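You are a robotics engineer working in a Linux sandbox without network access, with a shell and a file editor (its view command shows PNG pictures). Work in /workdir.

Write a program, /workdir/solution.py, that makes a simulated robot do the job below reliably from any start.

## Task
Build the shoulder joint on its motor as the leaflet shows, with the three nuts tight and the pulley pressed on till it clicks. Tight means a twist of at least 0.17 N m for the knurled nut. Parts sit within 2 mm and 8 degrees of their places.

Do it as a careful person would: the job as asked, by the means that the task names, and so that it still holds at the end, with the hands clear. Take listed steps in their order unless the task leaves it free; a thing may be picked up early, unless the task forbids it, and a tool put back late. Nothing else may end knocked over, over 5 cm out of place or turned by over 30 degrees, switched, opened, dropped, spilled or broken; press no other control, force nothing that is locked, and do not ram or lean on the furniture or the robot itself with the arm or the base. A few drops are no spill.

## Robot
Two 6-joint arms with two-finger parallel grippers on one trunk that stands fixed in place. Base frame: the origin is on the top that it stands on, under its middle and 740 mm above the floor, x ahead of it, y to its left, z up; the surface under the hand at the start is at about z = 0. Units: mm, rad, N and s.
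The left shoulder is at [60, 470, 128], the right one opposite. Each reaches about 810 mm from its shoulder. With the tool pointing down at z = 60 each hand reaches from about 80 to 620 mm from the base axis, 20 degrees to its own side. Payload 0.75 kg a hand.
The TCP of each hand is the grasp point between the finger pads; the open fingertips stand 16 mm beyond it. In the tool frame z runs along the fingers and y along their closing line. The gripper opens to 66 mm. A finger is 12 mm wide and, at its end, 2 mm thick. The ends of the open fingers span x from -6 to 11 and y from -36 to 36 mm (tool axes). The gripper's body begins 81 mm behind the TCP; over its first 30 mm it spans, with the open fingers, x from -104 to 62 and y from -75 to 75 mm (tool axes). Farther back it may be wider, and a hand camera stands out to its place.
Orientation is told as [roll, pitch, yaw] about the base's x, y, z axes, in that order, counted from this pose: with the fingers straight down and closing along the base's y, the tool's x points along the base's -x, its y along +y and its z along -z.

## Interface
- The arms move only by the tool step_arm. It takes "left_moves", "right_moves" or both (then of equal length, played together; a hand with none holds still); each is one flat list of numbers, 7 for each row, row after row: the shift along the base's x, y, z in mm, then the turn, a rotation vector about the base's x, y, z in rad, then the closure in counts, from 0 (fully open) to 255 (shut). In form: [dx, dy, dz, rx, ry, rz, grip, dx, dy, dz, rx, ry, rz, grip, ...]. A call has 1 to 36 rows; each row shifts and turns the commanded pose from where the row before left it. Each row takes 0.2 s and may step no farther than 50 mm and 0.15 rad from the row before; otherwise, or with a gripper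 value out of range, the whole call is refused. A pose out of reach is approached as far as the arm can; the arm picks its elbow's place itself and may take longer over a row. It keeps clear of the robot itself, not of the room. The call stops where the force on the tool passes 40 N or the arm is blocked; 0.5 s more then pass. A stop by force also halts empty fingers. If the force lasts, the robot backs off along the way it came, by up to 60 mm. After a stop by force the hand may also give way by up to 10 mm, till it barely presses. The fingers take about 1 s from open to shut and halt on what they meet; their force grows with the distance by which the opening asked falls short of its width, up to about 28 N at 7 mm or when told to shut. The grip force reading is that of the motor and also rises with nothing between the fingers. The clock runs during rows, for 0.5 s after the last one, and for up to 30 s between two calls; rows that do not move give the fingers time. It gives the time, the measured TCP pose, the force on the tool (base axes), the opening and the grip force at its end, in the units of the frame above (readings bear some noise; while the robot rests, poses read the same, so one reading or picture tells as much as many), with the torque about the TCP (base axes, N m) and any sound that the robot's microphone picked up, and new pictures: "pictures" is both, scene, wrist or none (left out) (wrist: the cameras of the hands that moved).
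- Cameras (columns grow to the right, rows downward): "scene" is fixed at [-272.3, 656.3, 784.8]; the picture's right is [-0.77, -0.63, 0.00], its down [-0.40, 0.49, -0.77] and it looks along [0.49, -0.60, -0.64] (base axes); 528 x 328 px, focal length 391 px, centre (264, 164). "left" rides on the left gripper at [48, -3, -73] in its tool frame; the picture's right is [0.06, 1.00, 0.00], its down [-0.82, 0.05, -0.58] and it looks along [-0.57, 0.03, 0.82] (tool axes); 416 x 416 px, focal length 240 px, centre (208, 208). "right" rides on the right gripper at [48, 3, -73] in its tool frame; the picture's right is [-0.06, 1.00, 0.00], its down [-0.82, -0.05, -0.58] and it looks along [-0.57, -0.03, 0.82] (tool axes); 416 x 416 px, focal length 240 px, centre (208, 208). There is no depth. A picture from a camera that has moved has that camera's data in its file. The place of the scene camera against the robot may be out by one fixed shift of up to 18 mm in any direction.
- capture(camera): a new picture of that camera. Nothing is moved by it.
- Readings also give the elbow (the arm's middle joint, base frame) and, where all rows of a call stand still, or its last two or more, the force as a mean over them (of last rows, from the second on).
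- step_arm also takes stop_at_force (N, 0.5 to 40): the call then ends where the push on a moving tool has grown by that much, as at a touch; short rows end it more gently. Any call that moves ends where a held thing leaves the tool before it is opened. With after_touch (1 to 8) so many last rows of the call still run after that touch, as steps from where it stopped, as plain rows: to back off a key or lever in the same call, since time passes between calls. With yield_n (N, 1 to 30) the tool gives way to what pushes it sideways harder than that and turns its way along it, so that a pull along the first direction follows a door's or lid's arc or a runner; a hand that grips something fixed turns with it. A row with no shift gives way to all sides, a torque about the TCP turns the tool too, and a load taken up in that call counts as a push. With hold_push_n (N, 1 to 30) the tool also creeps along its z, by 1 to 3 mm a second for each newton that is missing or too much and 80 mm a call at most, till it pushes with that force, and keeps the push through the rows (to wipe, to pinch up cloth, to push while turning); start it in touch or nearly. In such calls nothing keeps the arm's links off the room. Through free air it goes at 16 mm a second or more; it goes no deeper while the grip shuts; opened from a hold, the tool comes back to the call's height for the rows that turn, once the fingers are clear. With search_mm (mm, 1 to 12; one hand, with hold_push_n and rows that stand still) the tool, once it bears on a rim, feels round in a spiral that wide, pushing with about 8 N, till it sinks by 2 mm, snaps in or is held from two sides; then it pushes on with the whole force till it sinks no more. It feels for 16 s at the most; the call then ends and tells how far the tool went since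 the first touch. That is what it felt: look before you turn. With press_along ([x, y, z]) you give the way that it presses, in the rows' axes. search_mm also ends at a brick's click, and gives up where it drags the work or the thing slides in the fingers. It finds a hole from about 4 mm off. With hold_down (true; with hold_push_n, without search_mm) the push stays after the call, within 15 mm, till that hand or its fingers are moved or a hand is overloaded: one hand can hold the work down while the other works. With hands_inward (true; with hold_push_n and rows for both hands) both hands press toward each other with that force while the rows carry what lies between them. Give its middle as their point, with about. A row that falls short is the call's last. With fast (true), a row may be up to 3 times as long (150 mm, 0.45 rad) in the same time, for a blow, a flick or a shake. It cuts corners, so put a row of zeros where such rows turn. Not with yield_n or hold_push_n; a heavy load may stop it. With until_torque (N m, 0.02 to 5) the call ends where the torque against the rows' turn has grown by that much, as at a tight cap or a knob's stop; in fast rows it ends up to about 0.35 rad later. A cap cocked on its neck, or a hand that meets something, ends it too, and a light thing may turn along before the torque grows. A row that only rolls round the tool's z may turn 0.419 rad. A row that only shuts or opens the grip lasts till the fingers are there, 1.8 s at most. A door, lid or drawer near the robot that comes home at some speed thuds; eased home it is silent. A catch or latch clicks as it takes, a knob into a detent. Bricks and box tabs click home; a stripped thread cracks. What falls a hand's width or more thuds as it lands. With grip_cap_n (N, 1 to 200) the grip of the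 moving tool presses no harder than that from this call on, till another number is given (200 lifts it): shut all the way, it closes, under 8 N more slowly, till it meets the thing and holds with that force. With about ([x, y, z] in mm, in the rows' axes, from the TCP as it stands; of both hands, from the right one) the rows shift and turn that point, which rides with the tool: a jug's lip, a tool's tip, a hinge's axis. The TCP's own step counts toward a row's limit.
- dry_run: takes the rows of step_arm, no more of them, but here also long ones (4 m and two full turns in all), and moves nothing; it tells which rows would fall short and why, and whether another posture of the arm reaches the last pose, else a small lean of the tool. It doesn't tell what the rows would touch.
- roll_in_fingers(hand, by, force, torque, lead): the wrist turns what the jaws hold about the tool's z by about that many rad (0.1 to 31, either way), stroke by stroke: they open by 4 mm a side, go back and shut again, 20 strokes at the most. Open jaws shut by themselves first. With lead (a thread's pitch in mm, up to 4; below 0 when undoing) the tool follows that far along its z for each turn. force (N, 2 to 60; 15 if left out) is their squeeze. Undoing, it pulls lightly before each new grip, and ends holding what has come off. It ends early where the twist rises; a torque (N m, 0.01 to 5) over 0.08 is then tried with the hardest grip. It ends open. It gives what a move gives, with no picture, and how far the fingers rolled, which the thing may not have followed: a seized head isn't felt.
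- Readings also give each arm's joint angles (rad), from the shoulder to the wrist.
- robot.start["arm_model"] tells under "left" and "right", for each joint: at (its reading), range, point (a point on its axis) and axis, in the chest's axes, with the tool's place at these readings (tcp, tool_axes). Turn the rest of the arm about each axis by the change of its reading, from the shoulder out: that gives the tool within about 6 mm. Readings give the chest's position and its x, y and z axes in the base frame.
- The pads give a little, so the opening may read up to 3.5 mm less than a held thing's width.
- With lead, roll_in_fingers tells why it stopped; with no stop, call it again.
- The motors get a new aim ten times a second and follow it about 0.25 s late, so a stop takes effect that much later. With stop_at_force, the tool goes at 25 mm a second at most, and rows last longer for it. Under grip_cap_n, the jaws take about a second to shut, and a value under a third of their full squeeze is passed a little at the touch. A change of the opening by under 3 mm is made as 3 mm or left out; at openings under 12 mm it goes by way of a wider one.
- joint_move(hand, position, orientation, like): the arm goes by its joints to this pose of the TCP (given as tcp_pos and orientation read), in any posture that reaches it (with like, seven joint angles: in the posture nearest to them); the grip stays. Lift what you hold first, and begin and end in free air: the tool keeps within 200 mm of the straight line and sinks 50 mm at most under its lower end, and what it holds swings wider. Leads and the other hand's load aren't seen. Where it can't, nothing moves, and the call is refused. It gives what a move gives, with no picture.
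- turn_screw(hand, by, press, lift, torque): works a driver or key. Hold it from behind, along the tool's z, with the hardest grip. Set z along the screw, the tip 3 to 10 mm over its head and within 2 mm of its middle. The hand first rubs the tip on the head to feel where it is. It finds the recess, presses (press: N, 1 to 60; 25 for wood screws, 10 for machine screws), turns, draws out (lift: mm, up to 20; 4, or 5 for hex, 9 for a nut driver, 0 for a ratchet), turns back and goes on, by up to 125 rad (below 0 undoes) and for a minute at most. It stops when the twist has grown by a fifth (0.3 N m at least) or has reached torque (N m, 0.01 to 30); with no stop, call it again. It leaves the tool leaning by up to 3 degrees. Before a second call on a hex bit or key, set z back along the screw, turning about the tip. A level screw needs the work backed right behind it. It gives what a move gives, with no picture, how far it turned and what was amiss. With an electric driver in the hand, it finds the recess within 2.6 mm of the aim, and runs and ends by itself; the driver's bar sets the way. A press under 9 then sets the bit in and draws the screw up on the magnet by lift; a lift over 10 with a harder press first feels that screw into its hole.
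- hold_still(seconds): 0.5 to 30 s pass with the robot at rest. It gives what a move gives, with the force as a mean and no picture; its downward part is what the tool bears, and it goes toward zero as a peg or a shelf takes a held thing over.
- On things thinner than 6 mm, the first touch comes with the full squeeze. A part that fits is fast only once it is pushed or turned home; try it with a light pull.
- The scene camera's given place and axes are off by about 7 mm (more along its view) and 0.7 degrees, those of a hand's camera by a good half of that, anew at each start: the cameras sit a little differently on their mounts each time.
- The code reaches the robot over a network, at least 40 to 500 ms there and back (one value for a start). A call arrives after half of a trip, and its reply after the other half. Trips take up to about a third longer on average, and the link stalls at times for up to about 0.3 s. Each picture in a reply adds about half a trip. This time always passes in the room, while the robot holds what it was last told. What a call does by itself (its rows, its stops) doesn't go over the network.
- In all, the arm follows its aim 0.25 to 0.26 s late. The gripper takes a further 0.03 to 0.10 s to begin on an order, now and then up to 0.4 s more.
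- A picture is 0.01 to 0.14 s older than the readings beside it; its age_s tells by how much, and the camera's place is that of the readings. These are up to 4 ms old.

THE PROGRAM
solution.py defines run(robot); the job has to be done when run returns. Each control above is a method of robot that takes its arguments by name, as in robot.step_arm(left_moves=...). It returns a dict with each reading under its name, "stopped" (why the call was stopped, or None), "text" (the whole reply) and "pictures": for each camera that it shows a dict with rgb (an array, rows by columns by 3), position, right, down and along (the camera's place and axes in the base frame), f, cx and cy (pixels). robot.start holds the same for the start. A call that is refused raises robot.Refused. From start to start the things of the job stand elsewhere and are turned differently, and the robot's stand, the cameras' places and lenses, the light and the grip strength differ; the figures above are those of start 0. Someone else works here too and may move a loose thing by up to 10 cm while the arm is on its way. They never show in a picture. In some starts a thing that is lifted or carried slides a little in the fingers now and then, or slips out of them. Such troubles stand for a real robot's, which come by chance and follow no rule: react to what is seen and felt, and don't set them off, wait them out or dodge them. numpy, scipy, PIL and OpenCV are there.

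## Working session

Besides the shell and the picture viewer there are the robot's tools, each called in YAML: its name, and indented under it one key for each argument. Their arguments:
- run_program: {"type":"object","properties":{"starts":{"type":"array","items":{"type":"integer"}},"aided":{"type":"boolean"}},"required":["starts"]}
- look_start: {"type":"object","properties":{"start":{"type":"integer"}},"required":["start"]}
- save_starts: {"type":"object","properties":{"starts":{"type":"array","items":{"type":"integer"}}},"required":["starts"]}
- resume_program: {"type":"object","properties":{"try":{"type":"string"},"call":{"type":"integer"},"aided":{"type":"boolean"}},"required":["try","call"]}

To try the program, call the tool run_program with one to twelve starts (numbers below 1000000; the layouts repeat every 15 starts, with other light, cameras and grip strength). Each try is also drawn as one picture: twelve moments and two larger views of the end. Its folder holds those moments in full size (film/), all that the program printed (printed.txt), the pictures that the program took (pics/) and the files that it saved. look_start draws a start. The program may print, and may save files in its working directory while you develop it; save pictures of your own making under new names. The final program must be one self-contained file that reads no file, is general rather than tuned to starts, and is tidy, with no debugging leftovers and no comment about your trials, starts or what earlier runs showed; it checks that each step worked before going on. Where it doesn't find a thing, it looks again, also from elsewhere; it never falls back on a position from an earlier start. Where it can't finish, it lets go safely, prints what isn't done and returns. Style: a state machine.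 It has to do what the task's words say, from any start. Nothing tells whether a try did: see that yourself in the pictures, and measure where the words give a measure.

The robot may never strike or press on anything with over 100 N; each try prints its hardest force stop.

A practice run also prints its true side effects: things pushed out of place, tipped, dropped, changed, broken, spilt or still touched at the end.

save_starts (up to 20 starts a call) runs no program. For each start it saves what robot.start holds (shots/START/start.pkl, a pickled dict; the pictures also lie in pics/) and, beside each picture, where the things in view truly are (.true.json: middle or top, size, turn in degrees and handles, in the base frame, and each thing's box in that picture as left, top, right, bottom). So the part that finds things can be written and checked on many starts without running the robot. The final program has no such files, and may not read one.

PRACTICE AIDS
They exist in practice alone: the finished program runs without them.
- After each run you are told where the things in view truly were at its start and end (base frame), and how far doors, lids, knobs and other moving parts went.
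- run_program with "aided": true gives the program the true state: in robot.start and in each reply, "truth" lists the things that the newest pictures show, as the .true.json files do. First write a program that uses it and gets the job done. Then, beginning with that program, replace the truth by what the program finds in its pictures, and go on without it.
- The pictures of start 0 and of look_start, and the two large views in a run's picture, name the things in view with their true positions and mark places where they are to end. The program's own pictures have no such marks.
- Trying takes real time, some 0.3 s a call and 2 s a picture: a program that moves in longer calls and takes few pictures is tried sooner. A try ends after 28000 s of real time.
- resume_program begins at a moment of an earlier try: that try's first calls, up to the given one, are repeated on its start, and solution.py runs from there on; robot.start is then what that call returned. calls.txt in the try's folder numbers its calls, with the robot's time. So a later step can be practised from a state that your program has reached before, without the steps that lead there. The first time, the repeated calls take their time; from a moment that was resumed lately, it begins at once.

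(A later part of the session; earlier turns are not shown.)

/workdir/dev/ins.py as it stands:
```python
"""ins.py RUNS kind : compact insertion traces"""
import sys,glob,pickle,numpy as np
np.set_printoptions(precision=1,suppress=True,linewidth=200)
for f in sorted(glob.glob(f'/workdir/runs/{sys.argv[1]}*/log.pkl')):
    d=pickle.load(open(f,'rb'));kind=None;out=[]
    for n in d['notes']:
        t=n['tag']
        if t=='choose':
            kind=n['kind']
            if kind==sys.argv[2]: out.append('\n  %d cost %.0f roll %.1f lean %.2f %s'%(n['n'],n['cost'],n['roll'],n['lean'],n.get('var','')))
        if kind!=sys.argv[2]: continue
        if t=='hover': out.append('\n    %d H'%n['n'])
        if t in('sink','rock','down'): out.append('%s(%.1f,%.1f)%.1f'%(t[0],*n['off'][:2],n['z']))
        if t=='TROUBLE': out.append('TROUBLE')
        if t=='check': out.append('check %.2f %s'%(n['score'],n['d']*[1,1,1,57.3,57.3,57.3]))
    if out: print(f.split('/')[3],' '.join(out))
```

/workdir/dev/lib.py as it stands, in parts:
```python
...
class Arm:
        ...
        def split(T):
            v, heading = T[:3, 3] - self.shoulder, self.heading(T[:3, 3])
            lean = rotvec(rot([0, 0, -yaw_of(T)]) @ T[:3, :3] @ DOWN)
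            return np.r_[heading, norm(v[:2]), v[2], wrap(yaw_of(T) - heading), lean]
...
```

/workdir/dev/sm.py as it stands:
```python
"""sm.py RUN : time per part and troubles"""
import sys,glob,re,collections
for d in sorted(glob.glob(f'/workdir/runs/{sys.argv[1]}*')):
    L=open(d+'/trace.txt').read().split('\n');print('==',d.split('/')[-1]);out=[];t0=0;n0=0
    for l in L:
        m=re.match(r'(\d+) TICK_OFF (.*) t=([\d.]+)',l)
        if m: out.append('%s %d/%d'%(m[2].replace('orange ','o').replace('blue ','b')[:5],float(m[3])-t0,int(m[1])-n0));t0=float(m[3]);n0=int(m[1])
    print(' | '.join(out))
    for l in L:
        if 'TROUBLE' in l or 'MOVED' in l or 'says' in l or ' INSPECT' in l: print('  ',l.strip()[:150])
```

```bash
cd /workdir/dev; python3 ins.py 027 "orange disc" | cut -c1-900; python3 ins.py 027 "blue disc" | cut -c1-700; python3 sm.py 027; ls ../runs
```

```text
027_start17 
  149 cost 144 roll 0.5 lean 0.00  TROUBLE 
  158 cost 144 roll -0.0 lean 0.00  
    165 H s(-0.3,-1.2)21.4 r(-0.1,-0.4)18.2 r(-0.5,-0.0)14.9 d(-0.1,-0.6)9.5 r(0.6,0.6)6.9 r(-0.3,0.2)4.3 check 0.91 [ 0.1 -0.3 -1.   0.2 -0.1  0.7]
027_start18 
  156 cost 142 roll 0.0 lean 0.00  
    163 H s(0.5,-0.1)23.1 s(-0.1,0.1)22.9 r(1.1,-0.1)21.0 r(-1.2,-0.1)18.2 r(-1.9,0.3)18.2 r(-0.2,0.2)14.5 d(-0.2,-0.2)10.1 r(0.1,0.6)7.7 r(-0.2,0.9)4.8 check 0.91 [-0.3  0.2 -0.7 -0.1 -0.1 -1.2]
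027_start23 
  129 cost 182 roll -2.2 lean 0.00  
    137 H s(-0.9,1.2)24.5 s(-1.0,0.2)22.8 r(0.2,1.5)21.3 r(0.1,1.5)21.3 r(0.3,1.1)21.4 r(-0.0,1.1)21.4 r(-0.6,1.7)21.5 r(-0.3,1.5)21.6 r(-0.3,1.4)21.8 r(-0.5,1.0)21.9 r(-0.1,1.3)22.1 TROUBLE 
    152 H s(-0.6,0.9)23.0 r(0.5,0.3)20.8 r(0.4,0.8)20.8 r(-0.1,1.1)21.0 r(-0.7,0.9)21.0 r(-0.9,1.4)21.3 r(-0.5,-0.7)18.5 r(0.2,0.3)12.9 r(-0.1,0.7)10.0 r(0.0,-0.9)9.0 r(-0.3,-0.1)8.9 r(-0.2,0.0)8.7 r(-0.2,-0.1)8.8 r(-0.2,-0.1)8.6 r(-0.1,-0.0)8.6 r(-0.2,-0.0)8.4 r(-0.1,0.0)8.5 TROUBLE 
    176 H s(-0.9,0.9)23.4 s(-1.3,1.0)23.2 r(0.8,2.0)21.0 r(-0.3,1.6)21.1 r(-0.9,1.2)21.2 r(-1.4,1.5)21.3 r(-0.4,0.6)21.2 r(-1.5,1.4)21.4 r(-1.0,-0.1)18.8 r(-0.4,0.4)14.5 d(-0.6,-0.0)11.3 r(0.4,0.8)9.3 r(-0.0,-0.2)8.1 r(0.2,-0.2)8.2 r(0.1,-0.2)8.0 r(0.0,-0.2)8.1 r(0.1,-0.2)8.0 r(0.2,-0.3)8.2 r(0.2,-0.3)8.0 r(0.1,-0.2)8.2 TROUBLE 
    202 H s(-0.0,0.6)22.1 r(-0.6,0.5)20.2 r(-1.3,0.2)16.4 d(0.2,-0.4)10.1 r(0.3,-0.5)8.7 r(0.3,-0.3)8.2 r(0.2,-0.4)8.2 r(0.4,-0.4)8.0 r(0.3,-0.5)8.1 r(0.2,-0.5)7.9 r(0.5,-0.6)8.1 r(0.4,-0.6)8.0 r(0.3,-0.5)8.0 TROUBLE 
    220 H s(-0.9,1.1)23.8 s(-0.9,0.6)22.5 r(-0.8,0.4)19.7 r(-0.6,-0.5)15.7 d(-1.2,-0.5)11.0 r(-0.5,-0.3)8.7 r(-0.3,-0.4)8.5 r(-0.0,-0.3)8.3 r(-0.2,-0.1)8.1 r(-0.1,-0.2)8.1 r(-0.3,0.2)8.2 r(-0.2,0.0)8.3 r(-0.2,0.1)8.2 r(-0.1,0.0)8.3 TROUBLE 
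    237 H s(0.3,-0.0)20.7 r(-1.2,-0.5)18.6 r(-0.3,-0.2)13.0 d(0.1,-0.6)10.7 r(0.0,0.5)8.6 r(0.2,0.3)8.2 r(0.1,0.3)8.1 r(-0.1,0.5)8.0 r(0.1,0.5)8.2 r(0.1,0.6)8.2 r(0.3,0.5)8.3 r(0.2,0.5)8.3 r(0.2,0.6)8.3 TROUBLE 
    258 H s(-0.9,0.6)23.1 s(-0.7,0.5)22.8 r(0.9,0.3)20.8 r(-0.3,-1.0)18.2 r(-0.2,-0.2)13.7 d(0.2,-0.5)10.5 r(-0.2,-0.1)8.4 r(0.0,0.2)8.3 r(0.1,0.2)8.2 r(0.0,0.4)8.0 r(0.1,0.3)8.0 r(0.1,0.4)7.9 r(0.2,0.3)7.9 r(0.2,0.5)7.8 r(0.2,0.4)7.8 TROUBLE
027_start24 
  148 cost 184 roll 2.3 lean 0.00  
    162 H s(-0.4,0.5)22.6 r(-0.2,0.6)18.9 r(-0.1,0.1)14.2 d(0.4,-0.1)8.6 r(0.6,0.4)5.5 check 0.92 [-0.2  0.1 -0.5 -0.1 -0.1 -1.6]
027_start17 
  202 cost 73 roll 0.1 lean 0.00  
    208 H s(-1.7,-0.2)23.9 s(-1.6,-0.1)23.6 r(-0.1,0.2)21.2 r(0.4,0.2)19.5 r(0.7,-0.0)16.3 r(0.8,-0.5)13.0 check 0.84 [-0.5  0.3 -0.9 -0.5  0.2  0.1]
027_start18 
  205 cost 71 roll 0.5 lean 0.00  
    213 H s(-0.4,-0.3)21.7 r(-0.5,-0.5)18.9 r(0.1,-0.4)15.0 check 0.90 [-0.3  0.3 -0.5 -0.1 -0.  -0.7]
027_start24 
  202 cost 65 roll 0.4 lean 0.00  
    209 H s(-0.9,1.3)22.8 r(0.1,-0.5)18.9 r(-0.0,0.5)15.1 check 0.92 [-0.5  0.2 -0.2  0.1 -0.2  0.2]
== 027_start17
ocam 100/34 | rolle 34/15 | rolle 32/14 | rolle 39/19 | rolle 34/15 | rolle 35/17 | rolle 34/18 | odisc 143/40 | washe 35/13 | bcam 32/15 | bdisc 43/15 | hub 43/20 | sleev 54/30 | sleev 80/30 | sleev 42/19 | cover 35/16 | nut 172/78 | nut 152/69
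   150 TROUBLE why=the orange disc is not where it was seen
   267 TROUBLE why=the sleeve is not where it was seen
   369 MOTOR MOVED
   424 MOTOR MOVED
   490 MOTOR MOVED
== 027_start18
ocam 104/38 | rolle 33/16 | rolle 47/20 | rolle 35/15 | rolle 32/16 | rolle 39/17 | rolle 43/17 | odisc 112/34 | washe 32/14 | bcam 33/16 | bdisc 39/14 | hub 47/19 | sleev 50/26 | sleev 38/19 | sleev 48/25 | cover 37/16 | nut 151/64 | nut 181/84
   433 MOTOR MOVED
== 027_start19
ocam 101/35 | rolle 29/12 | rolle 41/20 | rolle 31/14 | rolle 32/14 | rolle 37/19 | rolle 34/17
   147 TROUBLE why=the orange disc cannot be reached
   147 TROUBLE why=the orange disc cannot be reached
   147 TROUBLE why=the orange disc cannot be reached
   147 TROUBLE why=the orange disc cannot be reached
   147 TROUBLE why=the orange disc cannot be reached
   147 TROUBLE why=the orange disc cannot be reached
   147 TROUBLE why=the orange disc cannot be reached
== 027_start23
ocam 99/34 | rolle 34/16 | rolle 29/13 | rolle 29/12 | rolle 31/13 | rolle 29/12 | rolle 30/13
   148 TROUBLE why=the orange disc does not go on
   169 TROUBLE why=the orange disc does not go on
   196 TROUBLE why=the orange disc does not go on
   215 TROUBLE why=the orange disc does not go on
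   234 TROUBLE why=the orange disc does not go on
   250 TROUBLE why=the orange disc does not go on
   273 TROUBLE why=the orange disc does not go on
== 027_start24
ocam 105/39 | rolle 34/15 | rolle 37/16 | rolle 30/13 | rolle 42/19 | rolle 39/17 | rolle 29/12 | odisc 117/37 | washe 42/17 | bcam 34/15 | bdisc 39/13 | hub 48/22 | sleev 44/23 | sleev 43/24 | sleev 48/26 | cover 70/25 | nut 180/86 | nut 161/73 | nut 145/59 | pulle 47/22
   214 dry_run says: right hand would fall short: row 10, 11 (row 10: the arm would meet the robot's body; short by 18.0 mm and 0.0 rad; no clear posture
   311 TROUBLE why=the cover is not where it was seen
   386 MOTOR MOVED
   551 MOTOR MOVED
   572 step_arm says: heard: snap
== 027_start26
ocam 138/44 | rolle 44/52 | rolle 43/50 | rolle 39/50 | rolle 33/45 | rolle 49/54
   20 TROUBLE why=the orange cam is not where it was seen
   47 step_arm says: stopped in row 7 (left hand): the arm was blocked (arm near the robot's body); the commanded pose is now the measured one
   47 TROUBLE why=the left arm stopped short (stopped in row 7 (left hand): the arm was blocked (arm near the robot's body); the commanded pose is now th
   50 dry_run says: left hand would fall short: row 7, 8, 9 (row 7: the arm would meet the robot's body; short by 3.0 mm and 0.0 rad; no clear posture re
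   51 dry_run says: left hand would fall short: row 5, 6 (row 5: the arm would meet the robot's body; short by 17.0 mm and 0.017 rad; no clear posture re
   52 dry_run says: left hand would fall short: row 6, 7 (row 6: the arm would meet the robot's body; short by 4.0 mm and 0.0 rad; no clear posture reach
   53 dry_run says: left hand would fall short: row 8, 9, 10 (row 8: the arm would meet the robot's body; short by 10.0 mm and 0.0 rad; no clear posture 
   54 dry_run says: left hand would fall short: row 7, 8, 9 (row 7: the arm would meet the robot's body; short by 15.0 mm and 0.017 rad; no clear posture
   55 dry_run says: left hand would fall short: row 8, 9, 10, 11 (row 8: the arm would meet the robot's body; short by 6.0 mm and 0.0 rad; no clear postu
   56 dry_run says: left hand would fall short: row 8, 9, 10 (row 8: the arm would meet the robot's body; short by 18.0 mm and 0.017 rad; no clear postur
   57 dry_run says: left hand would fall short: row 9, 10, 11, 12 (row 9: the arm would meet the robot's body; short by 10.0 mm and 0.0 rad; no clear pos
   58 dry_run says: left hand would fall short: row 7, 8, 9, 10 (row 7: the arm would meet the robot's body; short by 7.0 mm and 0.0 rad; no clear postur
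   59 dry_run says: left hand would fall short: row 7, 8, 9 (row 7: the arm would meet the robot's body; short by 13.0 mm and 0.0 rad; no clear posture r
   60 dry_run says: left hand would fall short: row 8, 9, 10, 11 (row 8: the arm would meet the robot's body; short by 15.0 mm and 0.0 rad; no clear post
   61 dry_run says: left hand would fall short: row 7, 8, 9 (row 7: the arm would meet the robot's body; short by 14.0 mm and 0.0 rad; no clear posture r
   62 dry_run says: left hand would fall short: row 6, 7, 8 (row 6: the arm would meet the robot's body; short by 16.0 mm and 0.0 rad; no clear posture r
   63 dry_run says: left hand would fall short: row 8, 9, 10 (row 8: the arm would meet the robot's body; short by 11.0 mm and 0.0 rad; no clear posture 
   64 dry_run says: left hand would fall short: row 7, 8, 9 (row 7: the arm would meet the robot's body; short by 16.0 mm and 0.0 rad; no clear posture r
   65 dry_run says: left hand would fall short: row 8, 9, 10 (row 8: the arm would meet the robot's body; short by 8.0 mm and 0.0 rad; no clear posture r
   66 dry_run says: left hand would fall short: row 7, 8, 9 (row 7: the arm would meet the robot's body; short by 18.0 mm and 0.0 rad; no clear posture r
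   67 dry_run says: left hand would fall short: row 9, 10, 11 (row 9: the arm would meet the robot's body; short by 11.0 mm and 0.0 rad; no clear posture
   68 dry_run says: left hand would fall short: row 8, 9, 10 (row 8: the arm would meet the robot's body; short by 18.0 mm and 0.0 rad; no clear posture 
   69 dry_run says: left hand would fall short: row 9, 10, 11 (row 9: the arm would meet the robot's body; short by 14.0 mm and 0.0 rad; no clear posture
   70 dry_run says: left hand would fall short: row 8, 9, 10 (row 8: the arm would meet the robot's body; short by 16.0 mm and 0.0 rad; no clear posture 
   71 dry_run says: left hand would fall short: row 10, 11, 12 (row 10: the arm would meet the robot's body; short by 14.0 mm and 0.0 rad; no clear postu
   72 dry_run says: left hand would fall short: row 9, 10, 11 (row 9: the arm would meet the robot's body; short by 17.0 mm and 0.0 rad; no clear posture
   73 dry_run says: left hand would fall short: row 8, 9 (row 8: the arm would meet the robot's body; short by 34.0 mm and 0.017 rad; no clear posture re
   74 dry_run says: left hand would fall short: row 9, 10, 11 (row 9: the arm would meet the robot's body; short by 18.0 mm and 0.0 rad; no clear posture
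   75 dry_run says: left hand would fall short: row 9, 10 (row 9: the arm would meet the robot's body; short by 30.0 mm and 0.017 rad; no clear posture r
   76 dry_run says: left hand would fall short: row 10, 11, 12 (row 10: the arm would meet the robot's body; short by 19.0 mm and 0.017 rad; no clear pos
   77 dry_run says: left hand would fall short: row 9, 10 (row 9: the arm would meet the robot's body; short by 28.0 mm and 0.017 rad; no clear posture r
   78 dry_run says: left hand would fall short: row 9, 10 (row 9: the arm would meet the robot's body; short by 34.0 mm and 0.017 rad; no clear posture r
   79 dry_run says: left hand would fall short: row 10, 11 (row 10: the arm would meet the robot's body; short by 27.0 mm and 0.017 rad; no clear posture
   79 TROUBLE why=the roller cannot be reached
   99 step_arm says: left hand out of reach, approached as far as the arm can: row 6 (row 6: the arm would meet the robot's body; short by 6.0 mm and 0.0
   99 TROUBLE why=the left arm stopped short (out of reach)
   102 dry_run says: left hand would fall short: row 7, 8, 9 (row 7: the arm would meet the robot's body; short by 4.0 mm and 0.0 rad; no clear posture r
   103 dry_run says: left hand would fall short: row 5, 6 (row 5: the arm would meet the robot's body; short by 17.0 mm and 0.017 rad; no clear posture r
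   104 dry_run says: left hand would fall short: row 6, 7 (row 6: the arm would meet the robot's body; short by 5.0 mm and 0.0 rad; no clear posture reac
   105 dry_run says: left hand would fall short: row 8, 9, 10 (row 8: the arm would meet the robot's body; short by 11.0 mm and 0.0 rad; no clear posture
   106 dry_run says: left hand would fall short: row 7, 8, 9 (row 7: the arm would meet the robot's body; short by 16.0 mm and 0.017 rad; no clear postur
   107 dry_run says: left hand would fall short: row 8, 9, 10, 11 (row 8: the arm would meet the robot's body; short by 6.0 mm and 0.0 rad; no clear post
   108 dry_run says: left hand would fall short: row 7, 8, 9, 10 (row 7: the arm would meet the robot's body; short by 3.0 mm and 0.0 rad; no clear postu
   109 dry_run says: left hand would fall short: row 9, 10, 11, 12 (row 9: the arm would meet the robot's body; short by 12.0 mm and 0.0 rad; no clear po
   110 dry_run says: left hand would fall short: row 7, 8, 9, 10 (row 7: the arm would meet the robot's body; short by 10.0 mm and 0.0 rad; no clear post
   111 dry_run says: left hand would fall short: row 7, 8, 9 (row 7: the arm would meet the robot's body; short by 14.0 mm and 0.0 rad; no clear posture 
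   112 dry_run says: left hand would fall short: row 8, 9, 10, 11 (row 8: the arm would meet the robot's body; short by 16.0 mm and 0.0 rad; no clear pos
   113 dry_run says: left hand would fall short: row 7, 8, 9 (row 7: the arm would meet the robot's body; short by 15.0 mm and 0.0 rad; no clear posture 
   114 dry_run says: left hand would fall short: row 6, 7, 8 (row 6: the arm would meet the robot's body; short by 18.0 mm and 0.0 rad; no clear posture 
   115 dry_run says: left hand would fall short: row 8, 9, 10 (row 8: the arm would meet the robot's body; short by 11.0 mm and 0.0 rad; no clear posture
   116 dry_run says: left hand would fall short: row 7, 8, 9 (row 7: the arm would meet the robot's body; short by 18.0 mm and 0.0 rad; no clear posture 
   117 dry_run says: left hand would fall short: row 8, 9, 10 (row 8: the arm would meet the robot's body; short by 12.0 mm and 0.0 rad; no clear posture
   118 dry_run says: left hand would fall short: row 7, 8, 9 (row 7: the arm would meet the robot's body; short by 19.0 mm and 0.017 rad; no clear postur
   119 dry_run says: left hand would fall short: row 9, 10, 11 (row 9: the arm would meet the robot's body; short by 12.0 mm and 0.0 rad; no clear postur
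   120 dry_run says: left hand would fall short: row 8, 9, 10 (row 8: the arm would meet the robot's body; short by 19.0 mm and 0.017 rad; no clear postu
   121 dry_run says: left hand would fall short: row 9, 10, 11 (row 9: the arm would meet the robot's body; short by 16.0 mm and 0.0 rad; no clear postur
   122 dry_run says: left hand would fall short: row 8, 9, 10 (row 8: the arm would meet the robot's body; short by 18.0 mm and 0.0 rad; no clear posture
   123 dry_run says: left hand would fall short: row 10, 11, 12 (row 10: the arm would meet the robot's body; short by 14.0 mm and 0.0 rad; no clear post
   124 dry_run says: left hand would fall short: row 9, 10, 11 (row 9: the arm would meet the robot's body; short by 18.0 mm and 0.0 rad; no clear postur
   125 dry_run says: left hand would fall short: row 8, 9 (row 8: the arm would meet the robot's body; short by 36.0 mm and 0.017 rad; no clear posture r
   126 dry_run says: left hand would fall short: row 9, 10, 11 (row 9: the arm would meet the robot's body; short by 19.0 mm and 0.0 rad; no clear postur
   127 dry_run says: left hand would fall short: row 9, 10 (row 9: the arm would meet the robot's body; short by 30.0 mm and 0.017 rad; no clear posture 
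   128 dry_run says: left hand would fall short: row 10, 11, 12 (row 10: the arm would meet the robot's body; short by 20.0 mm and 0.017 rad; no clear po
   129 dry_run says: left hand would fall short: row 9, 10 (row 9: the arm would meet the robot's body; short by 29.0 mm and 0.017 rad; no clear posture 
   130 dry_run says: left hand would fall short: row 9, 10 (row 9: the arm would meet the robot's body; short by 34.0 mm and 0.017 rad; no clear posture 
   131 dry_run says: left hand would fall short: row 10, 11 (row 10: the arm would meet the robot's body; short by 28.0 mm and 0.017 rad; no clear postur
< truncated lines 132-352 >
...d meet the robot's body; short by 46.0 mm and 0.017 rad; no clear postur
   416 dry_run says: left hand would fall short: row 9, 10, 11 (row 9: the arm would meet the robot's body; short by 15.0 mm and 0.0 rad; no clear postur
   416 TROUBLE why=the roller cannot be reached
   417 dry_run says: left hand would fall short: row 12 (row 12: the arm would meet the robot's body; short by 6.0 mm and 0.0 rad; no clear posture reach
   418 dry_run says: left hand would fall short: row 11, 12 (row 11: the arm would meet the robot's body; short by 15.0 mm and 0.0 rad; no clear posture 
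   419 dry_run says: left hand would fall short: row 12 (row 12: the arm would meet the robot's body; short by 8.0 mm and 0.0 rad; no clear posture reach
   420 dry_run says: left hand would fall short: row 10, 11, 12 (row 10: the arm would meet the robot's body; short by 10.0 mm and 0.0 rad; no clear post
   421 dry_run says: left hand would fall short: row 11, 12 (row 11: the arm would meet the robot's body; short by 19.0 mm and 0.017 rad; no clear postur
   422 dry_run says: left hand would fall short: row 9, 10, 11, 12 (row 9: the arm would meet the robot's body; short by 29.0 mm and 0.017 rad; no clear 
   423 dry_run says: left hand would fall short: row 6, 7, 8 (row 6: the arm would meet the robot's body; short by 4.0 mm and 0.0 rad; no clear posture r
   424 dry_run says: left hand would fall short: row 9, 10, 11, 12 (row 9: the arm would meet the robot's body; short by 29.0 mm and 0.017 rad; no clear 
   425 dry_run says: left hand would fall short: row 7, 8, 9 (row 7: the arm would meet the robot's body; short by 23.0 mm and 0.017 rad; no clear postur
   426 dry_run says: left hand would fall short: row 9, 10, 11, 12 (row 9: the arm would meet the robot's body; short by 29.0 mm and 0.017 rad; no clear 
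   427 dry_run says: left hand would fall short: row 7, 8, 9 (row 7: the arm would meet the robot's body; short by 24.0 mm and 0.017 rad; no clear postur
   428 dry_run says: left hand would fall short: row 9, 10, 11, 12 (row 9: the arm would meet the robot's body; short by 29.0 mm and 0.017 rad; no clear 
   429 dry_run says: left hand would fall short: row 8, 9, 10 (row 8: the arm would meet the robot's body; short by 25.0 mm and 0.017 rad; no clear postu
   430 dry_run says: left hand would fall short: row 9, 10, 11, 12 (row 9: the arm would meet the robot's body; short by 29.0 mm and 0.017 rad; no clear 
   431 dry_run says: left hand would fall short: row 9, 10, 11 (row 9: the arm would meet the robot's body; short by 27.0 mm and 0.017 rad; no clear post
   432 dry_run says: left hand would fall short: row 9, 10, 11, 12 (row 9: the arm would meet the robot's body; short by 27.0 mm and 0.017 rad; no clear 
   433 dry_run says: left hand would fall short: row 9, 10, 11 (row 9: the arm would meet the robot's body; short by 27.0 mm and 0.017 rad; no clear post
   434 dry_run says: left hand would fall short: row 9, 10, 11, 12 (row 9: the arm would meet the robot's body; short by 27.0 mm and 0.017 rad; no clear 
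   435 dry_run says: left hand would fall short: row 10, 11, 12 (row 10: the arm would meet the robot's body; short by 27.0 mm and 0.017 rad; no clear po
   436 dry_run says: left hand would fall short: row 6, 7, 8 (row 6: the arm would meet the robot's body; short by 27.0 mm and 0.017 rad; no clear postur
   437 dry_run says: left hand would fall short: row 10, 11, 12 (row 10: the arm would meet the robot's body; short by 28.0 mm and 0.017 rad; no clear po
   438 dry_run says: left hand would fall short: row 7, 8, 9 (row 7: the arm would meet the robot's body; short by 27.0 mm and 0.017 rad; no clear postur
   439 dry_run says: left hand would fall short: row 9, 10 (row 9: the arm would meet the robot's body; short by 45.0 mm and 0.017 rad; no clear posture 
   440 dry_run says: left hand would fall short: row 8, 9, 10 (row 8: the arm would meet the robot's body; short by 26.0 mm and 0.017 rad; no clear postu
   441 dry_run says: left hand would fall short: row 9, 10 (row 9: the arm would meet the robot's body; short by 47.0 mm and 0.017 rad; no clear posture 
   442 dry_run says: left hand would fall short: row 8, 9, 10 (row 8: the arm would meet the robot's body; short by 24.0 mm and 0.017 rad; no clear postu
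   443 dry_run says: left hand would fall short: row 9, 10 (row 9: the arm would meet the robot's body; short by 47.0 mm and 0.017 rad; no clear posture 
   444 dry_run says: left hand would fall short: row 9, 10, 11 (row 9: the arm would meet the robot's body; short by 23.0 mm and 0.017 rad; no clear post
   445 dry_run says: left hand would fall short: row 10, 11 (row 10: the arm would meet the robot's body; short by 46.0 mm and 0.017 rad; no clear postur
   446 dry_run says: left hand would fall short: row 9, 10, 11 (row 9: the arm would meet the robot's body; short by 15.0 mm and 0.0 rad; no clear postur
   446 TROUBLE why=the roller cannot be reached
   447 dry_run says: left hand would fall short: row 12 (row 12: the arm would meet the robot's body; short by 6.0 mm and 0.0 rad; no clear posture reach
   448 dry_run says: left hand would fall short: row 11, 12 (row 11: the arm would meet the robot's body; short by 15.0 mm and 0.0 rad; no clear posture 
   449 dry_run says: left hand would fall short: row 12 (row 12: the arm would meet the robot's body; short by 8.0 mm and 0.0 rad; no clear posture reach
   450 dry_run says: left hand would fall short: row 10, 11, 12 (row 10: the arm would meet the robot's body; short by 10.0 mm and 0.0 rad; no clear post
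   451 dry_run says: left hand would fall short: row 11, 12 (row 11: the arm would meet the robot's body; short by 19.0 mm and 0.017 rad; no clear postur
   452 dry_run says: left hand would fall short: row 9, 10, 11, 12 (row 9: the arm would meet the robot's body; short by 29.0 mm and 0.017 rad; no clear 
   453 dry_run says: left hand would fall short: row 6, 7, 8 (row 6: the arm would meet the robot's body; short by 4.0 mm and 0.0 rad; no clear posture r
   454 dry_run says: left hand would fall short: row 9, 10, 11, 12 (row 9: the arm would meet the robot's body; short by 29.0 mm and 0.017 rad; no clear 
   455 dry_run says: left hand would fall short: row 7, 8, 9 (row 7: the arm would meet the robot's body; short by 23.0 mm and 0.017 rad; no clear postur
   456 dry_run says: left hand would fall short: row 9, 10, 11, 12 (row 9: the arm would meet the robot's body; short by 29.0 mm and 0.017 rad; no clear 
   457 dry_run says: left hand would fall short: row 7, 8, 9 (row 7: the arm would meet the robot's body; short by 24.0 mm and 0.017 rad; no clear postur
   458 dry_run says: left hand would fall short: row 9, 10, 11, 12 (row 9: the arm would meet the robot's body; short by 29.0 mm and 0.017 rad; no clear 
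   459 dry_run says: left hand would fall short: row 8, 9, 10 (row 8: the arm would meet the robot's body; short by 25.0 mm and 0.017 rad; no clear postu
   460 dry_run says: left hand would fall short: row 9, 10, 11, 12 (row 9: the arm would meet the robot's body; short by 29.0 mm and 0.017 rad; no clear 
   461 dry_run says: left hand would fall short: row 9, 10, 11 (row 9: the arm would meet the robot's body; short by 27.0 mm and 0.017 rad; no clear post
   462 dry_run says: left hand would fall short: row 9, 10, 11, 12 (row 9: the arm would meet the robot's body; short by 27.0 mm and 0.017 rad; no clear 
   463 dry_run says: left hand would fall short: row 9, 10, 11 (row 9: the arm would meet the robot's body; short by 27.0 mm and 0.017 rad; no clear post
   464 dry_run says: left hand would fall short: row 9, 10, 11, 12 (row 9: the arm would meet the robot's body; short by 27.0 mm and 0.017 rad; no clear 
   465 dry_run says: left hand would fall short: row 10, 11, 12 (row 10: the arm would meet the robot's body; short by 27.0 mm and 0.017 rad; no clear po
   466 dry_run says: left hand would fall short: row 6, 7, 8 (row 6: the arm would meet the robot's body; short by 27.0 mm and 0.017 rad; no clear postur
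   467 dry_run says: left hand would fall short: row 10, 11, 12 (row 10: the arm would meet the robot's body; short by 28.0 mm and 0.017 rad; no clear po
   468 dry_run says: left hand would fall short: row 7, 8, 9 (row 7: the arm would meet the robot's body; short by 27.0 mm and 0.017 rad; no clear postur
   469 dry_run says: left hand would fall short: row 9, 10 (row 9: the arm would meet the robot's body; short by 45.0 mm and 0.017 rad; no clear posture 
   470 dry_run says: left hand would fall short: row 8, 9, 10 (row 8: the arm would meet the robot's body; short by 26.0 mm and 0.017 rad; no clear postu
   471 dry_run says: left hand would fall short: row 9, 10 (row 9: the arm would meet the robot's body; short by 47.0 mm and 0.017 rad; no clear posture 
   472 dry_run says: left hand would fall short: row 8, 9, 10 (row 8: the arm would meet the robot's body; short by 24.0 mm and 0.017 rad; no clear postu
   473 dry_run says: left hand would fall short: row 9, 10 (row 9: the arm would meet the robot's body; short by 47.0 mm and 0.017 rad; no clear posture 
   474 dry_run says: left hand would fall short: row 9, 10, 11 (row 9: the arm would meet the robot's body; short by 23.0 mm and 0.017 rad; no clear post
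   475 dry_run says: left hand would fall short: row 10, 11 (row 10: the arm would meet the robot's body; short by 46.0 mm and 0.017 rad; no clear postur
   476 dry_run says: left hand would fall short: row 9, 10, 11 (row 9: the arm would meet the robot's body; short by 15.0 mm and 0.0 rad; no clear postur
   476 TROUBLE why=the roller cannot be reached
   477 dry_run says: left hand would fall short: row 12 (row 12: the arm would meet the robot's body; short by 6.0 mm and 0.0 rad; no clear posture reach
   478 dry_run says: left hand would fall short: row 11, 12 (row 11: the arm would meet the robot's body; short by 15.0 mm and 0.0 rad; no clear posture 
   479 dry_run says: left hand would fall short: row 12 (row 12: the arm would meet the robot's body; short by 8.0 mm and 0.0 rad; no clear posture reach
   480 dry_run says: left hand would fall short: row 10, 11, 12 (row 10: the arm would meet the robot's body; short by 10.0 mm and 0.0 rad; no clear post
   481 dry_run says: left hand would fall short: row 11, 12 (row 11: the arm would meet the robot's body; short by 19.0 mm and 0.017 rad; no clear postur
   482 dry_run says: left hand would fall short: row 9, 10, 11, 12 (row 9: the arm would meet the robot's body; short by 29.0 mm and 0.017 rad; no clear 
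   483 dry_run says: left hand would fall short: row 6, 7, 8 (row 6: the arm would meet the robot's body; short by 4.0 mm and 0.0 rad; no clear posture r
   484 dry_run says: left hand would fall short: row 9, 10, 11, 12 (row 9: the arm would meet the robot's body; short by 29.0 mm and 0.017 rad; no clear 
   485 dry_run says: left hand would fall short: row 7, 8, 9 (row 7: the arm would meet the robot's body; short by 23.0 mm and 0.017 rad; no clear postur
   486 dry_run says: left hand would fall short: row 9, 10, 11, 12 (row 9: the arm would meet the robot's body; short by 29.0 mm and 0.017 rad; no clear 
   487 dry_run says: left hand would fall short: row 7, 8, 9 (row 7: the arm would meet the robot's body; short by 24.0 mm and 0.017 rad; no clear postur
   488 dry_run says: left hand would fall short: row 9, 10, 11, 12 (row 9: the arm would meet the robot's body; short by 29.0 mm and 0.017 rad; no clear 
   489 dry_run says: left hand would fall short: row 8, 9, 10 (row 8: the arm would meet the robot's body; short by 25.0 mm and 0.017 rad; no clear postu
   490 dry_run says: left hand would fall short: row 9, 10, 11, 12 (row 9: the arm would meet the robot's body; short by 29.0 mm and 0.017 rad; no clear 
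   491 dry_run says: left hand would fall short: row 9, 10, 11 (row 9: the arm would meet the robot's body; short by 27.0 mm and 0.017 rad; no clear post
   492 dry_run says: left hand would fall short: row 9, 10, 11, 12 (row 9: the arm would meet the robot's body; short by 27.0 mm and 0.017 rad; no clear 
   493 dry_run says: left hand would fall short: row 9, 10, 11 (row 9: the arm would meet the robot's body; short by 27.0 mm and 0.017 rad; no clear post
   494 dry_run says: left hand would fall short: row 9, 10, 11, 12 (row 9: the arm would meet the robot's body; short by 27.0 mm and 0.017 rad; no clear 
   495 dry_run says: left hand would fall short: row 10, 11, 12 (row 10: the arm would meet the robot's body; short by 27.0 mm and 0.017 rad; no clear po
   496 dry_run says: left hand would fall short: row 6, 7, 8 (row 6: the arm would meet the robot's body; short by 27.0 mm and 0.017 rad; no clear postur
   497 dry_run says: left hand would fall short: row 10, 11, 12 (row 10: the arm would meet the robot's body; short by 28.0 mm and 0.017 rad; no clear po
   498 dry_run says: left hand would fall short: row 7, 8, 9 (row 7: the arm would meet the robot's body; short by 27.0 mm and 0.017 rad; no clear postur
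   499 dry_run says: left hand would fall short: row 9, 10 (row 9: the arm would meet the robot's body; short by 45.0 mm and 0.017 rad; no clear posture 
   500 dry_run says: left hand would fall short: row 8, 9, 10 (row 8: the arm would meet the robot's body; short by 26.0 mm and 0.017 rad; no clear postu
   501 dry_run says: left hand would fall short: row 9, 10 (row 9: the arm would meet the robot's body; short by 47.0 mm and 0.017 rad; no clear posture 
   502 dry_run says: left hand would fall short: row 8, 9, 10 (row 8: the arm would meet the robot's body; short by 24.0 mm and 0.017 rad; no clear postu
   503 dry_run says: left hand would fall short: row 9, 10 (row 9: the arm would meet the robot's body; short by 47.0 mm and 0.017 rad; no clear posture 
   504 dry_run says: left hand would fall short: row 9, 10, 11 (row 9: the arm would meet the robot's body; short by 23.0 mm and 0.017 rad; no clear post
   505 dry_run says: left hand would fall short: row 10, 11 (row 10: the arm would meet the robot's body; short by 46.0 mm and 0.017 rad; no clear postur
   506 dry_run says: left hand would fall short: row 9, 10, 11 (row 9: the arm would meet the robot's body; short by 15.0 mm and 0.0 rad; no clear postur
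   506 TROUBLE why=the roller cannot be reached
002_start1
003_start0
004_start0
005_start0
005_start4
005_start8
006_start1
006_start4
006_start8
007_start0
007_start4
007_start8
008_start8
009_start8
010_start8
011_start0
011_start7
012_start0
013_start0
014_start0
015_start0
016_start0
017_start0
018_start11
018_start2
018_start9
019_start0
019_start11
019_start2
019_start4
019_start7
019_start9
020_start7
021_start7
022_start7
023_start7
024_start0
024_start1
024_start10
024_start12
024_start13
024_start14
024_start3
024_start5
024_start6
024_start8
025_start10
026_start7
027_start17
027_start18
027_start19
027_start23
027_start24
027_start26
```

```bash
cd /workdir/dev; python3 ins.py 024 "orange disc" | cut -c1-700; python3 ins.py 026 "orange disc" | cut -c1-700; cat dr2.py
```

```text
024_start0 
  200 cost 142 roll 0.3 lean 0.00  
    212 H s(-0.4,-0.2)22.2 r(0.9,-0.8)20.8 r(-0.6,1.3)17.7 r(0.8,0.0)17.6 r(-1.3,0.9)13.3 d(-0.8,-0.3)10.7 r(0.6,-0.1)10.1 r(-1.3,0.1)9.1 r(0.6,-0.4)9.1 r(-0.8,0.4)7.2 r(0.8,0.3)7.2 r(-0.8,0.4)6.8 r(0.7,0.4)7.1 r(-0.4,0.7)5.3 check 0.91 [ 0.1  0.3 -0.5 -0.1 -0.1 -0.8]
024_start1 
  193 cost 158 roll -0.7 lean 0.00  
    209 H s(-2.0,0.3)23.7 s(0.0,-0.3)20.5 r(0.7,-0.6)18.6 r(-1.8,0.1)18.4 r(0.8,-1.2)18.3 r(-1.7,0.1)18.4 r(0.7,-1.1)18.4 r(-1.4,0.5)15.7 d(-0.1,0.6)10.4 r(0.5,-1.2)10.5 r(-1.2,0.5)8.7 r(0.5,-1.0)9.1 r(-1.4,0.5)8.7 r(0.5,-1.1)9.3 r(-1.1,0.5)8.8 r(0.7,-0.6)8.9 r(-1.0,-0.3)8.6 r(1.0,-0.7)8.7 r(-0.8,0.4)6.5 r(0.5,-0.6)5.3 check 0.91 [ 0.1 -0.1 -0.6 -0.  -0.   0.4]
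024_start10 
  214 cost 143 roll -0.1 lean 0.00  
    224 H s(-2.0,0.1)24.5 s(-0.5,0.3)22.2 r(0.9,-1.1)21.0 r(-1.9,-0.8)20.6 r(0.9,-1.3)20.7 r(-2.2,-1.0)20.7 r(1.0,-1.1)20.7 r(-1.8,-1.2)20.7 r(1.0,-1.1)20.8 r(-2.3,-0.8)20.5 r(1.0,-1.3)20.6 r(-2.5,-1.0)20.4 r(0.2,-1.3)20.4 r(-2.8,-1.3)20.7 r(0.8,-1.1)20.6 r(-2.7,-0.9)20.4 TROUBLE 
    244 H s(-1.9,0.0)22.9 r(0.8,-1.1)21.8 r(-4.0,-0.2)20.8 r(0.7,-1.1)20.7 r(-2.3,-0.6)20.7 r(0.7,-1.0)20.9 r(-2.1,-0.5)20.7 r(0.8,-1.2)20.7 r(-2.0,-0.9)20.6 r(0.6,-1.3)20.9 r(-2.8,-0.6)20.6 r(0.8,-1.1)20.4 r(-3.8,0.2)20.6 r(0.7,-0.7)20.5 r(-2.2,-0.6)20.4 TROUBLE 
    266 H s(-1.4,-0.4)23.1 s(-0.1,0.1)20.8 r(1.0,-0.7)19.9 r(-2.0,1.0)18.2 r(0.8,-0.9)18.2 r(-1.3,0.7)16.5 d(-0.2,-0.4)11.1 r(0.5,-0.8)10.8 r(-1.2,0.2)9.1 r(0.7,-0.7)9.0 r(-1.4,-0.1)8.8 r(0.7,-0.5)8.8 r(-1.1,-0.5)8.6 r(0.7,-0.6)8.8 r(-1.6,0.1)8.5 r(0.8,-0.6)8.8 r(-1.4,-0.1)8.6 r(0.8,-0.4)8.9 r(-1.3,0.1)8.7 r(0.7,-0.3)9.0 r(-1.0,-0.3)8.6 TROUBLE 
    293 H s(-2.0,0.5)23.4 s(-2.0,-0.6)23.2 r(1.7,-2.1)22.6 r(0.8,-1.3)21.9 r(-3.1,0.1)21.2 r(0.8,-1.3)21.3 r(-3.2,-0.1)21.2 r(0.9,-0.9)21.1 r(-3.9,-0.7)21.1 r(0.9,-1.1)21.1 r(-2.2,-0.4)21.0 r(0.8,-1.1)21.5 r(-2.4,-0.5)21.1 r(1.0,-1.1)21.2 r(-1.4,0.4)16.9 d(-0.6,-1.0)11.0 r(0.5,-0.9)10.7 r(-1.2,0.4)9.4 r(0.6,-0.4)9.4 r(-1.4,-0.2)9.3 r(0.3,-0.7)9.9 r(-1.1,0.7)9.1 r(0.7,-0.8)10.1 r(-1.3,0.4)9.4 r(0.6,-0.9)9.8 r(-1.6,0.0)9.4 r(0.8,-0.8)9.4 r(-1.4,0.1)9.2 r(0.8,-0.5)10.0 r(-1.3,0.2)9.1 TROUBLE 
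    327 H s(-0.6,0.7)22.5 r(1.0,-0.8)20.9 r(-2.3,1.2)18.9 r(0.8,-0.6)18.7 r(-1.8,0.2)18.7 r(0.7,-0.9)19.1 r(-1.3,0.3)15.6 d(-0.7,-0.2)11.1 r(0.5,-0.7)10.6 r(-1.2,0.2)8.8 r(-0.6,-0.4)9.1 r(-1.4,-0.0)8.7 r(-0.5,-0.5)9.2 r(-1.3,-0.1)8.9 r(1.1,-0.0)9.3 r(-1.4,0.2)8.9 r(0.8,-0.2)9.4 r(-1.1,0.5)8.9 r(0.8,-0.2)9.1 r(-1.4,0.2)8.8 r(0.9,-0.5)9.6 r(-1.1,0.2)8.8 TROUBLE 
    353 H s(-1.3,0.5)23.1 s(-0.2,-0.0)22.9 r(0.5,-1.2)23.0 r(-2.6,0.9)21.2 r(0.6,-0.8)20.9 r(-2.3,-0.1)21.2 r(0.7,-1.3)21.0 r(-3.6,0.1)21.3 r(1.1,-0.8)20.9 r(-2.7,0.1)21.3 r(0.8,-1.0)20.9 r(-2.2,-0.6)21.2 r(0.8,-1.0)21.3 r(-2.0,-0.4)21.2 r(-0.7,-1.3)21.2 r(-1.9,0.2)21.2 TROUBLE 
    374 H s(-1.7,0.0)23.2 s(-1.6,0.0)23.0 r(1.0,-1.0)22.5 r(-0.7,0.7)18.9 r(0.7,-0.7)18.8 r(-1.1,0.6)17.7 r(-0.0,-1.0)17.5 d(-0.4,0.7)10.3 r(0.7,-0.5)9.8 r(-1.3,-0.0)9.5 r(0.3,-0.4)9.6 r(-0.9,-0.2)9.2 r(0.3,-0.4)9.5 r(-1.2,-0.2)9.4 r(0.6,-0.4)9.8 r(-0.9,0.1)9.4 r(-0.1,-0.0)9.5 r(-0.9,-0.2)9.4 r(0.4,-0.2)9.4 r(-1.3,0.2)9.5 r(0.6,-0.1)9.6 r(-1.4,0.3)9.5 TROUBLE
024_start13 
  199 cost 143 roll -0.2 lean 0.00  
    207 H s(0.0,-0.5)21.4 r(0.8,-1.1)21.1 r(-1.3,0.8)18.4 r(0.7,-0.5)17.4 d(0.3,0.4)10.1 r(0.4,-0.6)9.3 r(-0.8,0.4)6.8 r(0.8,0.1)5.9 check 0.90 [-0.2  0.1 -1.   0.1 -0.2 -1. ]
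024_start14 
  204 cost 159 roll -0.7 lean 0.00  
    217 H s(-0.7,-0.3)22.7 r(1.0,-0.9)21.1 r(-1.9,-0.2)20.7 r(0.9,-0.8)20.7 r(-2.0,-0.2)20.5 r(0.7,-0.9)20.3 r(-1.6,0.2)18.5 r(0.9,-1.0)19.2 r(-2.0,0.0)18.4 r(1.1,-0.9)18.9 r(-1.2,-0.2)18.6 r(0.8,-1.0)18.9 r(-1.5,0.1)18.6 r(0.9,-1.0)18.9 r(-0.7,0.9)15.2 d(0.0,-0.9)9.7 r(0.8,-0.9)9.7 r(-0.7,-0.9)8.8 r(0.7,-0.9)8.9 r(-0.6,-0.3)8.6 r(0.1,-0.9)8.9 r(-0.5,-0.6)8.5 r(0.3,-0.8)8.8 r(-0.5,-0.5)8.5 r(0.7,-0.7)8.8 r(-0.6,-0.4)8.5 r(0.9,-0.6)8.7 r(-0.2,0.2)6.3 r(0.7,0.3)5.1 check 0.86 [-0.1  0.4 -0.6  0.  -0.1 -0.5]
024_start5 
  201 cost 142 roll 0.2 lean 0.00  
    212 H s(-0.2,0.4)21.3 r(1.0,-0.4)21.1 r(-2.0,1.7)21.1 r(0.9,0.1)21.0 r(-0.6,1.3)21.0 r(0.6,-1.0)20.9 r(-1.5,0.7)18.7 r(0.6,-0.5)18.6 r(-1.3,0.6)15.4 d(-0.0,-0.3)11.4 r(0.8,-0.5)9.6 r(-1.2,0.8)9.4 r(0.6,-0.8)9.2 r(-0.7,0.5)7.0 r(0.6,0.2)7.0 r(-0.5,0.6)5.4 check 0.91 [ 0.   0.4 -0.5 -0.  -0.1 -1.1]
024_start6 
  219 cost 151 roll -1.4 lean 0.00  
    234 H s(0.1,0.2)21.8 r(0.2,-0.9)19.7 r(-1.1,1.0)16.0 d(-0.4,-0.7)10.0 r(0.1,-0.8)10.2 r(-1.7,0.5)8.9 r(0.3,-0.1)8.9 r(-1.3,0.6)8.8 r(0.3,-0.0)9.1 r(-0.7,0.8)7.2 r(0.3,0.8)7.5 r(-0.8,1.1)6.9 r(0.4,0.4)8.4 r(-0.9,1.1)6.9 r(0.6,0.3)7.6 r(-1.0,0.6)5.6 check 0.89 [-0.   0.1 -0.7 -0.  -0.1 -0.3]
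from dr import *
D=pickle.load(open('/workdir/runs/027_start19/log.pkl','rb'));k=[k for k in D['states'] if k[1]=='plan_grip'][-1]
job,_=load('027_start19',*k);arm=job.arm;kind=job.kind;print(job.part.at,np.degrees(yaw_of(job.part.pose)))
ob=job.obstacles();step=job.step;seat=raised(arm.motor@step.seat,step.goals[-1][2]-step.seat[2,3]-1)
for lean in (0,.14,.3,-.14,-.3):
  for g in kind.grips:
    held=in_hand(kind,*g,lean)
    print(lean,g[0].__round__(2),'take',[(round(wrap(yaw_of(T@inv(held))-arm.heading(T[:3,3])),1),round(pole_shape().distance(app(T@inv(held),tool_points(66)))),round(min(999,awkwardness(arm,T@inv(held),66,ob)))) for T in twins(kind,job.part.pose)])
    print('      put',[(round(wrap(yaw_of(T@inv(held))-arm.heading(T[:3,3])),1),round(ob.distance(app(T@inv(held),tool_points(61))),1),round(min(999,awkwardness(arm,T@inv(held),61,ob)))) for T in twins(kind,seat)])
```

```bash
cd /workdir/dev; sed -i "s/if 'TROUBLE' in l or 'MOVED' in l or 'says' in l or ' INSPECT' in l: print('  ',l.strip()\[:150\])/if ('TROUBLE' in l or 'says' in l or ' INSPECT' in l) and 'dry_run says' not in l: print('  ',l.strip()[:130])/" sm.py; grep -l "not in the fingers\|thud" ../runs/*/trace.txt; grep -h -B6 -A3 "not in the fingers" ../runs/*/trace.txt | cut -c1-150 | head -70; grep -h "thud" ../runs/*/trace.txt | head; cat ../runs/027_start23/printed.txt | cut -c1-300 | tail -30
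```

```text
../runs/019_start7/trace.txt
    state = job.advance(state) if hasattr(job, 'advance') else state()
                                                               ~~~~~^^
  File "solution.py", line 1095, in take
    self.look_at_held(arm.picture())
    ~~~~~~~~~~~~~~~~~^^^^^^^^^^^^^^^
  File "solution.py", line 987, in look_at_held
    raise Trouble(f'the {kind.name} is not in the fingers')
<run_path>.Trouble: the nut is not in the fingers

insert: the orange disc does not go on
insert: the orange disc does not go on
insert: the orange disc does not go on
insert: the orange disc does not go on
insert: the orange disc does not go on
insert: the orange disc does not go on
insert: the orange disc does not go on
Not done: orange disc, washer, blue cam, blue disc, hub, sleeve, sleeve, sleeve, cover, nut, nut, nut, pulley
done 7 real 1388
```

```bash
cd /workdir/dev; python3 dr2.py | cut -c1-200; ls ../runs/027_start23 ../runs/027_start23/film
```

```text
[  9.06 -93.88  -0.31] 47.3679406360129
0 -1.57 take [(np.float64(-2.4), -5, 145), (np.float64(-1.2), -13, 192), (np.float64(0.1), -5, 121), (np.float64(1.3), -14, 198), (np.float64(2.6), -5, 148)]
      put [(np.float64(1.8), np.float64(-5.6), 461), (np.float64(3.1), np.float64(-5.4), 999), (np.float64(-1.9), np.float64(-1.9), 203), (np.float64(-0.7), np.float64(-0.9), 142), (np.float64(0.6), n
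0 1.57 take [(np.float64(0.7), -5, 123), (np.float64(1.9), -13, 196), (np.float64(-3.1), -6, 999), (np.float64(-1.8), -13, 199), (np.float64(-0.6), -5, 123)]
      put [(np.float64(-1.3), np.float64(-5.6), 454), (np.float64(-0.1), np.float64(-4.9), 391), (np.float64(1.2), np.float64(-0.9), 146), (np.float64(2.5), np.float64(-1.9), 212), (np.float64(-2.6), 
0.14 -1.57 take [(np.float64(-2.4), 1, 106), (np.float64(-1.2), -13, 192), (np.float64(0.1), -15, 205), (np.float64(1.3), -14, 198), (np.float64(2.6), 2, 103)]
      put [(np.float64(1.8), np.float64(-6.1), 556), (np.float64(3.1), np.float64(-5.5), 999), (np.float64(-1.9), np.float64(-3.0), 273), (np.float64(-0.7), np.float64(-0.2), 109), (np.float64(0.6), n
0.14 1.57 take [(np.float64(0.7), -14, 196), (np.float64(1.9), -5, 138), (np.float64(-3.1), 6, 999), (np.float64(-1.8), -16, 224), (np.float64(-0.6), -15, 206)]
      put [(np.float64(-1.3), np.float64(-6.1), 500), (np.float64(-0.1), np.float64(-5.4), 430), (np.float64(1.2), np.float64(-0.2), 112), (np.float64(2.5), np.float64(-3.0), 282), (np.float64(-2.6), 
0.3 -1.57 take [(np.float64(-2.4), 13, 54), (np.float64(-1.2), -15, 205), (np.float64(0.1), -16, 210), (np.float64(1.3), -14, 204), (np.float64(2.6), 15, 49)]
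      put [(np.float64(1.8), np.float64(-5.2), 586), (np.float64(3.1), np.float64(-5.0), 999), (np.float64(-1.9), np.float64(-4.1), 350), (np.float64(-0.7), np.float64(-1.3), 159), (np.float64(0.6), n
0.3 1.57 take [(np.float64(0.7), -21, 267), (np.float64(1.9), 2, 96), (np.float64(-3.1), 20, 999), (np.float64(-1.8), -9, 167), (np.float64(-0.6), -21, 261)]
      put [(np.float64(-1.3), np.float64(-5.2), 425), (np.float64(-0.1), np.float64(-5.3), 426), (np.float64(1.2), np.float64(-1.3), 177), (np.float64(2.5), np.float64(-4.1), 366), (np.float64(-2.6), 
-0.14 -1.57 take [(np.float64(-2.4), -12, 201), (np.float64(-1.2), -14, 196), (np.float64(0.1), -12, 179), (np.float64(1.3), -18, 233), (np.float64(2.6), -13, 212)]
      put [(np.float64(1.8), np.float64(-5.4), 447), (np.float64(3.1), np.float64(-4.8), 999), (np.float64(-1.9), np.float64(-0.5), 137), (np.float64(-0.7), np.float64(-1.5), 173), (np.float64(0.6), n
-0.14 1.57 take [(np.float64(0.7), -10, 162), (np.float64(1.9), -12, 192), (np.float64(-3.1), -15, 999), (np.float64(-1.8), -14, 204), (np.float64(-0.6), -8, 143)]
      put [(np.float64(-1.3), np.float64(-5.4), 441), (np.float64(-0.1), np.float64(-5.3), 427), (np.float64(1.2), np.float64(-1.5), 176), (np.float64(2.5), np.float64(-0.5), 146), (np.float64(-2.6), 
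-0.3 -1.57 take [(np.float64(-2.4), -21, 280), (np.float64(-1.2), -5, 127), (np.float64(0.1), 0, 91), (np.float64(1.3), -16, 217), (np.float64(2.6), -22, 302)]
      put [(np.float64(1.8), np.float64(-5.0), 416), (np.float64(3.1), np.float64(-4.6), 999), (np.float64(-1.9), np.float64(0.1), 114), (np.float64(-0.7), np.float64(-2.7), 241), (np.float64(0.6), np
-0.3 1.57 take [(np.float64(0.7), -2, 104), (np.float64(1.9), -17, 232), (np.float64(-3.1), -20, 999), (np.float64(-1.8), -15, 216), (np.float64(-0.6), 3, 72)]
      put [(np.float64(-1.3), np.float64(-5.0), 414), (np.float64(-0.1), np.float64(-5.5), 442), (np.float64(1.2), np.float64(-2.7), 243), (np.float64(2.5), np.float64(0.1), 119), (np.float64(-2.6), n
../runs/027_start23:
calls.txt
film
film.png
log.pkl
pics
printed.txt
solution.py
trace.txt

../runs/027_start23/film:
00_0s.png
01_28s.png
02_74s.png
03_99s.png
04_129s.png
05_169s.png
06_243s.png
07_303s.png
08_381s.png
09_471s.png
10_648s.png
11_745s.png
```

```bash
cd /workdir/dev; tail -30 ../runs/019_start7/trace.txt | head -18| cut -c1-200; ls ../runs/019_start7/pics | tail -6; cat v.py; grep -h "held score" ../runs/02[47]*/trace.txt | awk '{print}' | python3 -c "
import sys,re,numpy as np
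R=[]
for l in sys.stdin:
    m=re.search(r'score=([\d.]+).*d=\[(.*)\]',l)
    d=np.array(m[2].split(),float)
    if abs(d[:3]).max()>2.2 or abs(d[3:]).max()>4: print(l.strip()[:120])
    R.append(d)
print(len(R))"
```

```text
  228 after off=[-0.41 0.37 1.63] F=[1.0, 2.9, 0.0] T=[-0.1, -0.01, 0.03] gap=24.00 q6=-3.06 t=782.60 truth=[]
    229 roll_in_fingers says: stopped: the force on the tool changed by as much as was asked; the commanded pose is now the measured one | fingers rolled: 0.017 | strokes: 1
  229 rolled off=[0.53 -4.68 11.74] F=[-4.0, 8.2, -2.0] T=[-0.11, 0.02, -0.03] gap=66.00 q6=-3.06 t=831.30 truth=[]
  230 after off=[-1.56 0.00 12.03] F=[-1.2, 6.1, 0.0] T=[-0.06, -0.1, -0.05] gap=24.00 q6=-3.06 t=832.70 truth=[]
    231 roll_in_fingers says: fingers rolled: 0.052 | strokes: 3 | stopped: the arm has no room for the strokes
  231 rolled off=[-1.02 -0.82 13.04] F=[-1.0, 3.2, 0.3] T=[-0.2, -0.07, 0.14] gap=24.00 q6=-2.57 t=861.00 truth=[]
  232 after off=[-1.02 -0.82 13.04] F=[-0.8, 3.4, 0.5] T=[-0.19, -0.1, 0.12] gap=23.70 q6=-2.57 t=861.80 truth=[]
235 CHECK nut t=865.4
  236 motor score=0.59 cnt=1444 d=[0.05 -0.10 0.76 0.07 0.12 0.62]
  236 check score=0.66 cnt=179 d=[-0.37 -0.10 3.63 0.07 -0.17 -0.00]
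236 NEXT_PART nut t=866.6
236 CHOOSE nut t=866.6
  237 choose kind=nut cost=11.74 at=[296.46 337.25 -0.17] roll=-0.36 lean=0.00
237 APPROACH nut t=866.6
  239 refit score=0.61 cnt=179 d=[-0.23 0.74 -0.65 0.00 0.01 -0.00] z=-0.82
239 TAKE nut t=875.7
  241 refit score=0.54 cnt=183 d=[-0.47 -0.21 0.54 -0.00 -0.00 0.00] z=-0.28
  244 take gap=23.70 force=28.80 off=[-0.28 0.26 0.39]
283_left.json
283_left.png
286_left.json
286_left.png
290_left.json
290_left.png
"""v.py RUN n1 n2 ... [scale=2] : shows pictures of these calls"""
from ld import *
import sys
o=dict(a.split('=') for a in sys.argv[2:] if '=' in a);R=Run(sys.argv[1]);ims=[]
for a in sys.argv[2:]:
    if '=' in a: continue
    p=R.pic(int(a));h=float(o.get('half',0))
    ims.append(draw(p,[],int(o.get('scale',2)),app(p.tool,(4,0,float(o.get('z',20)))) if h else None,h))
sheet(ims,int(o.get('cols',2)))
326 held score=0.80 cnt=451 d=[0.14 2.95 -0.22 -0.62 0.05 -3.59] gap=56.00
656
```

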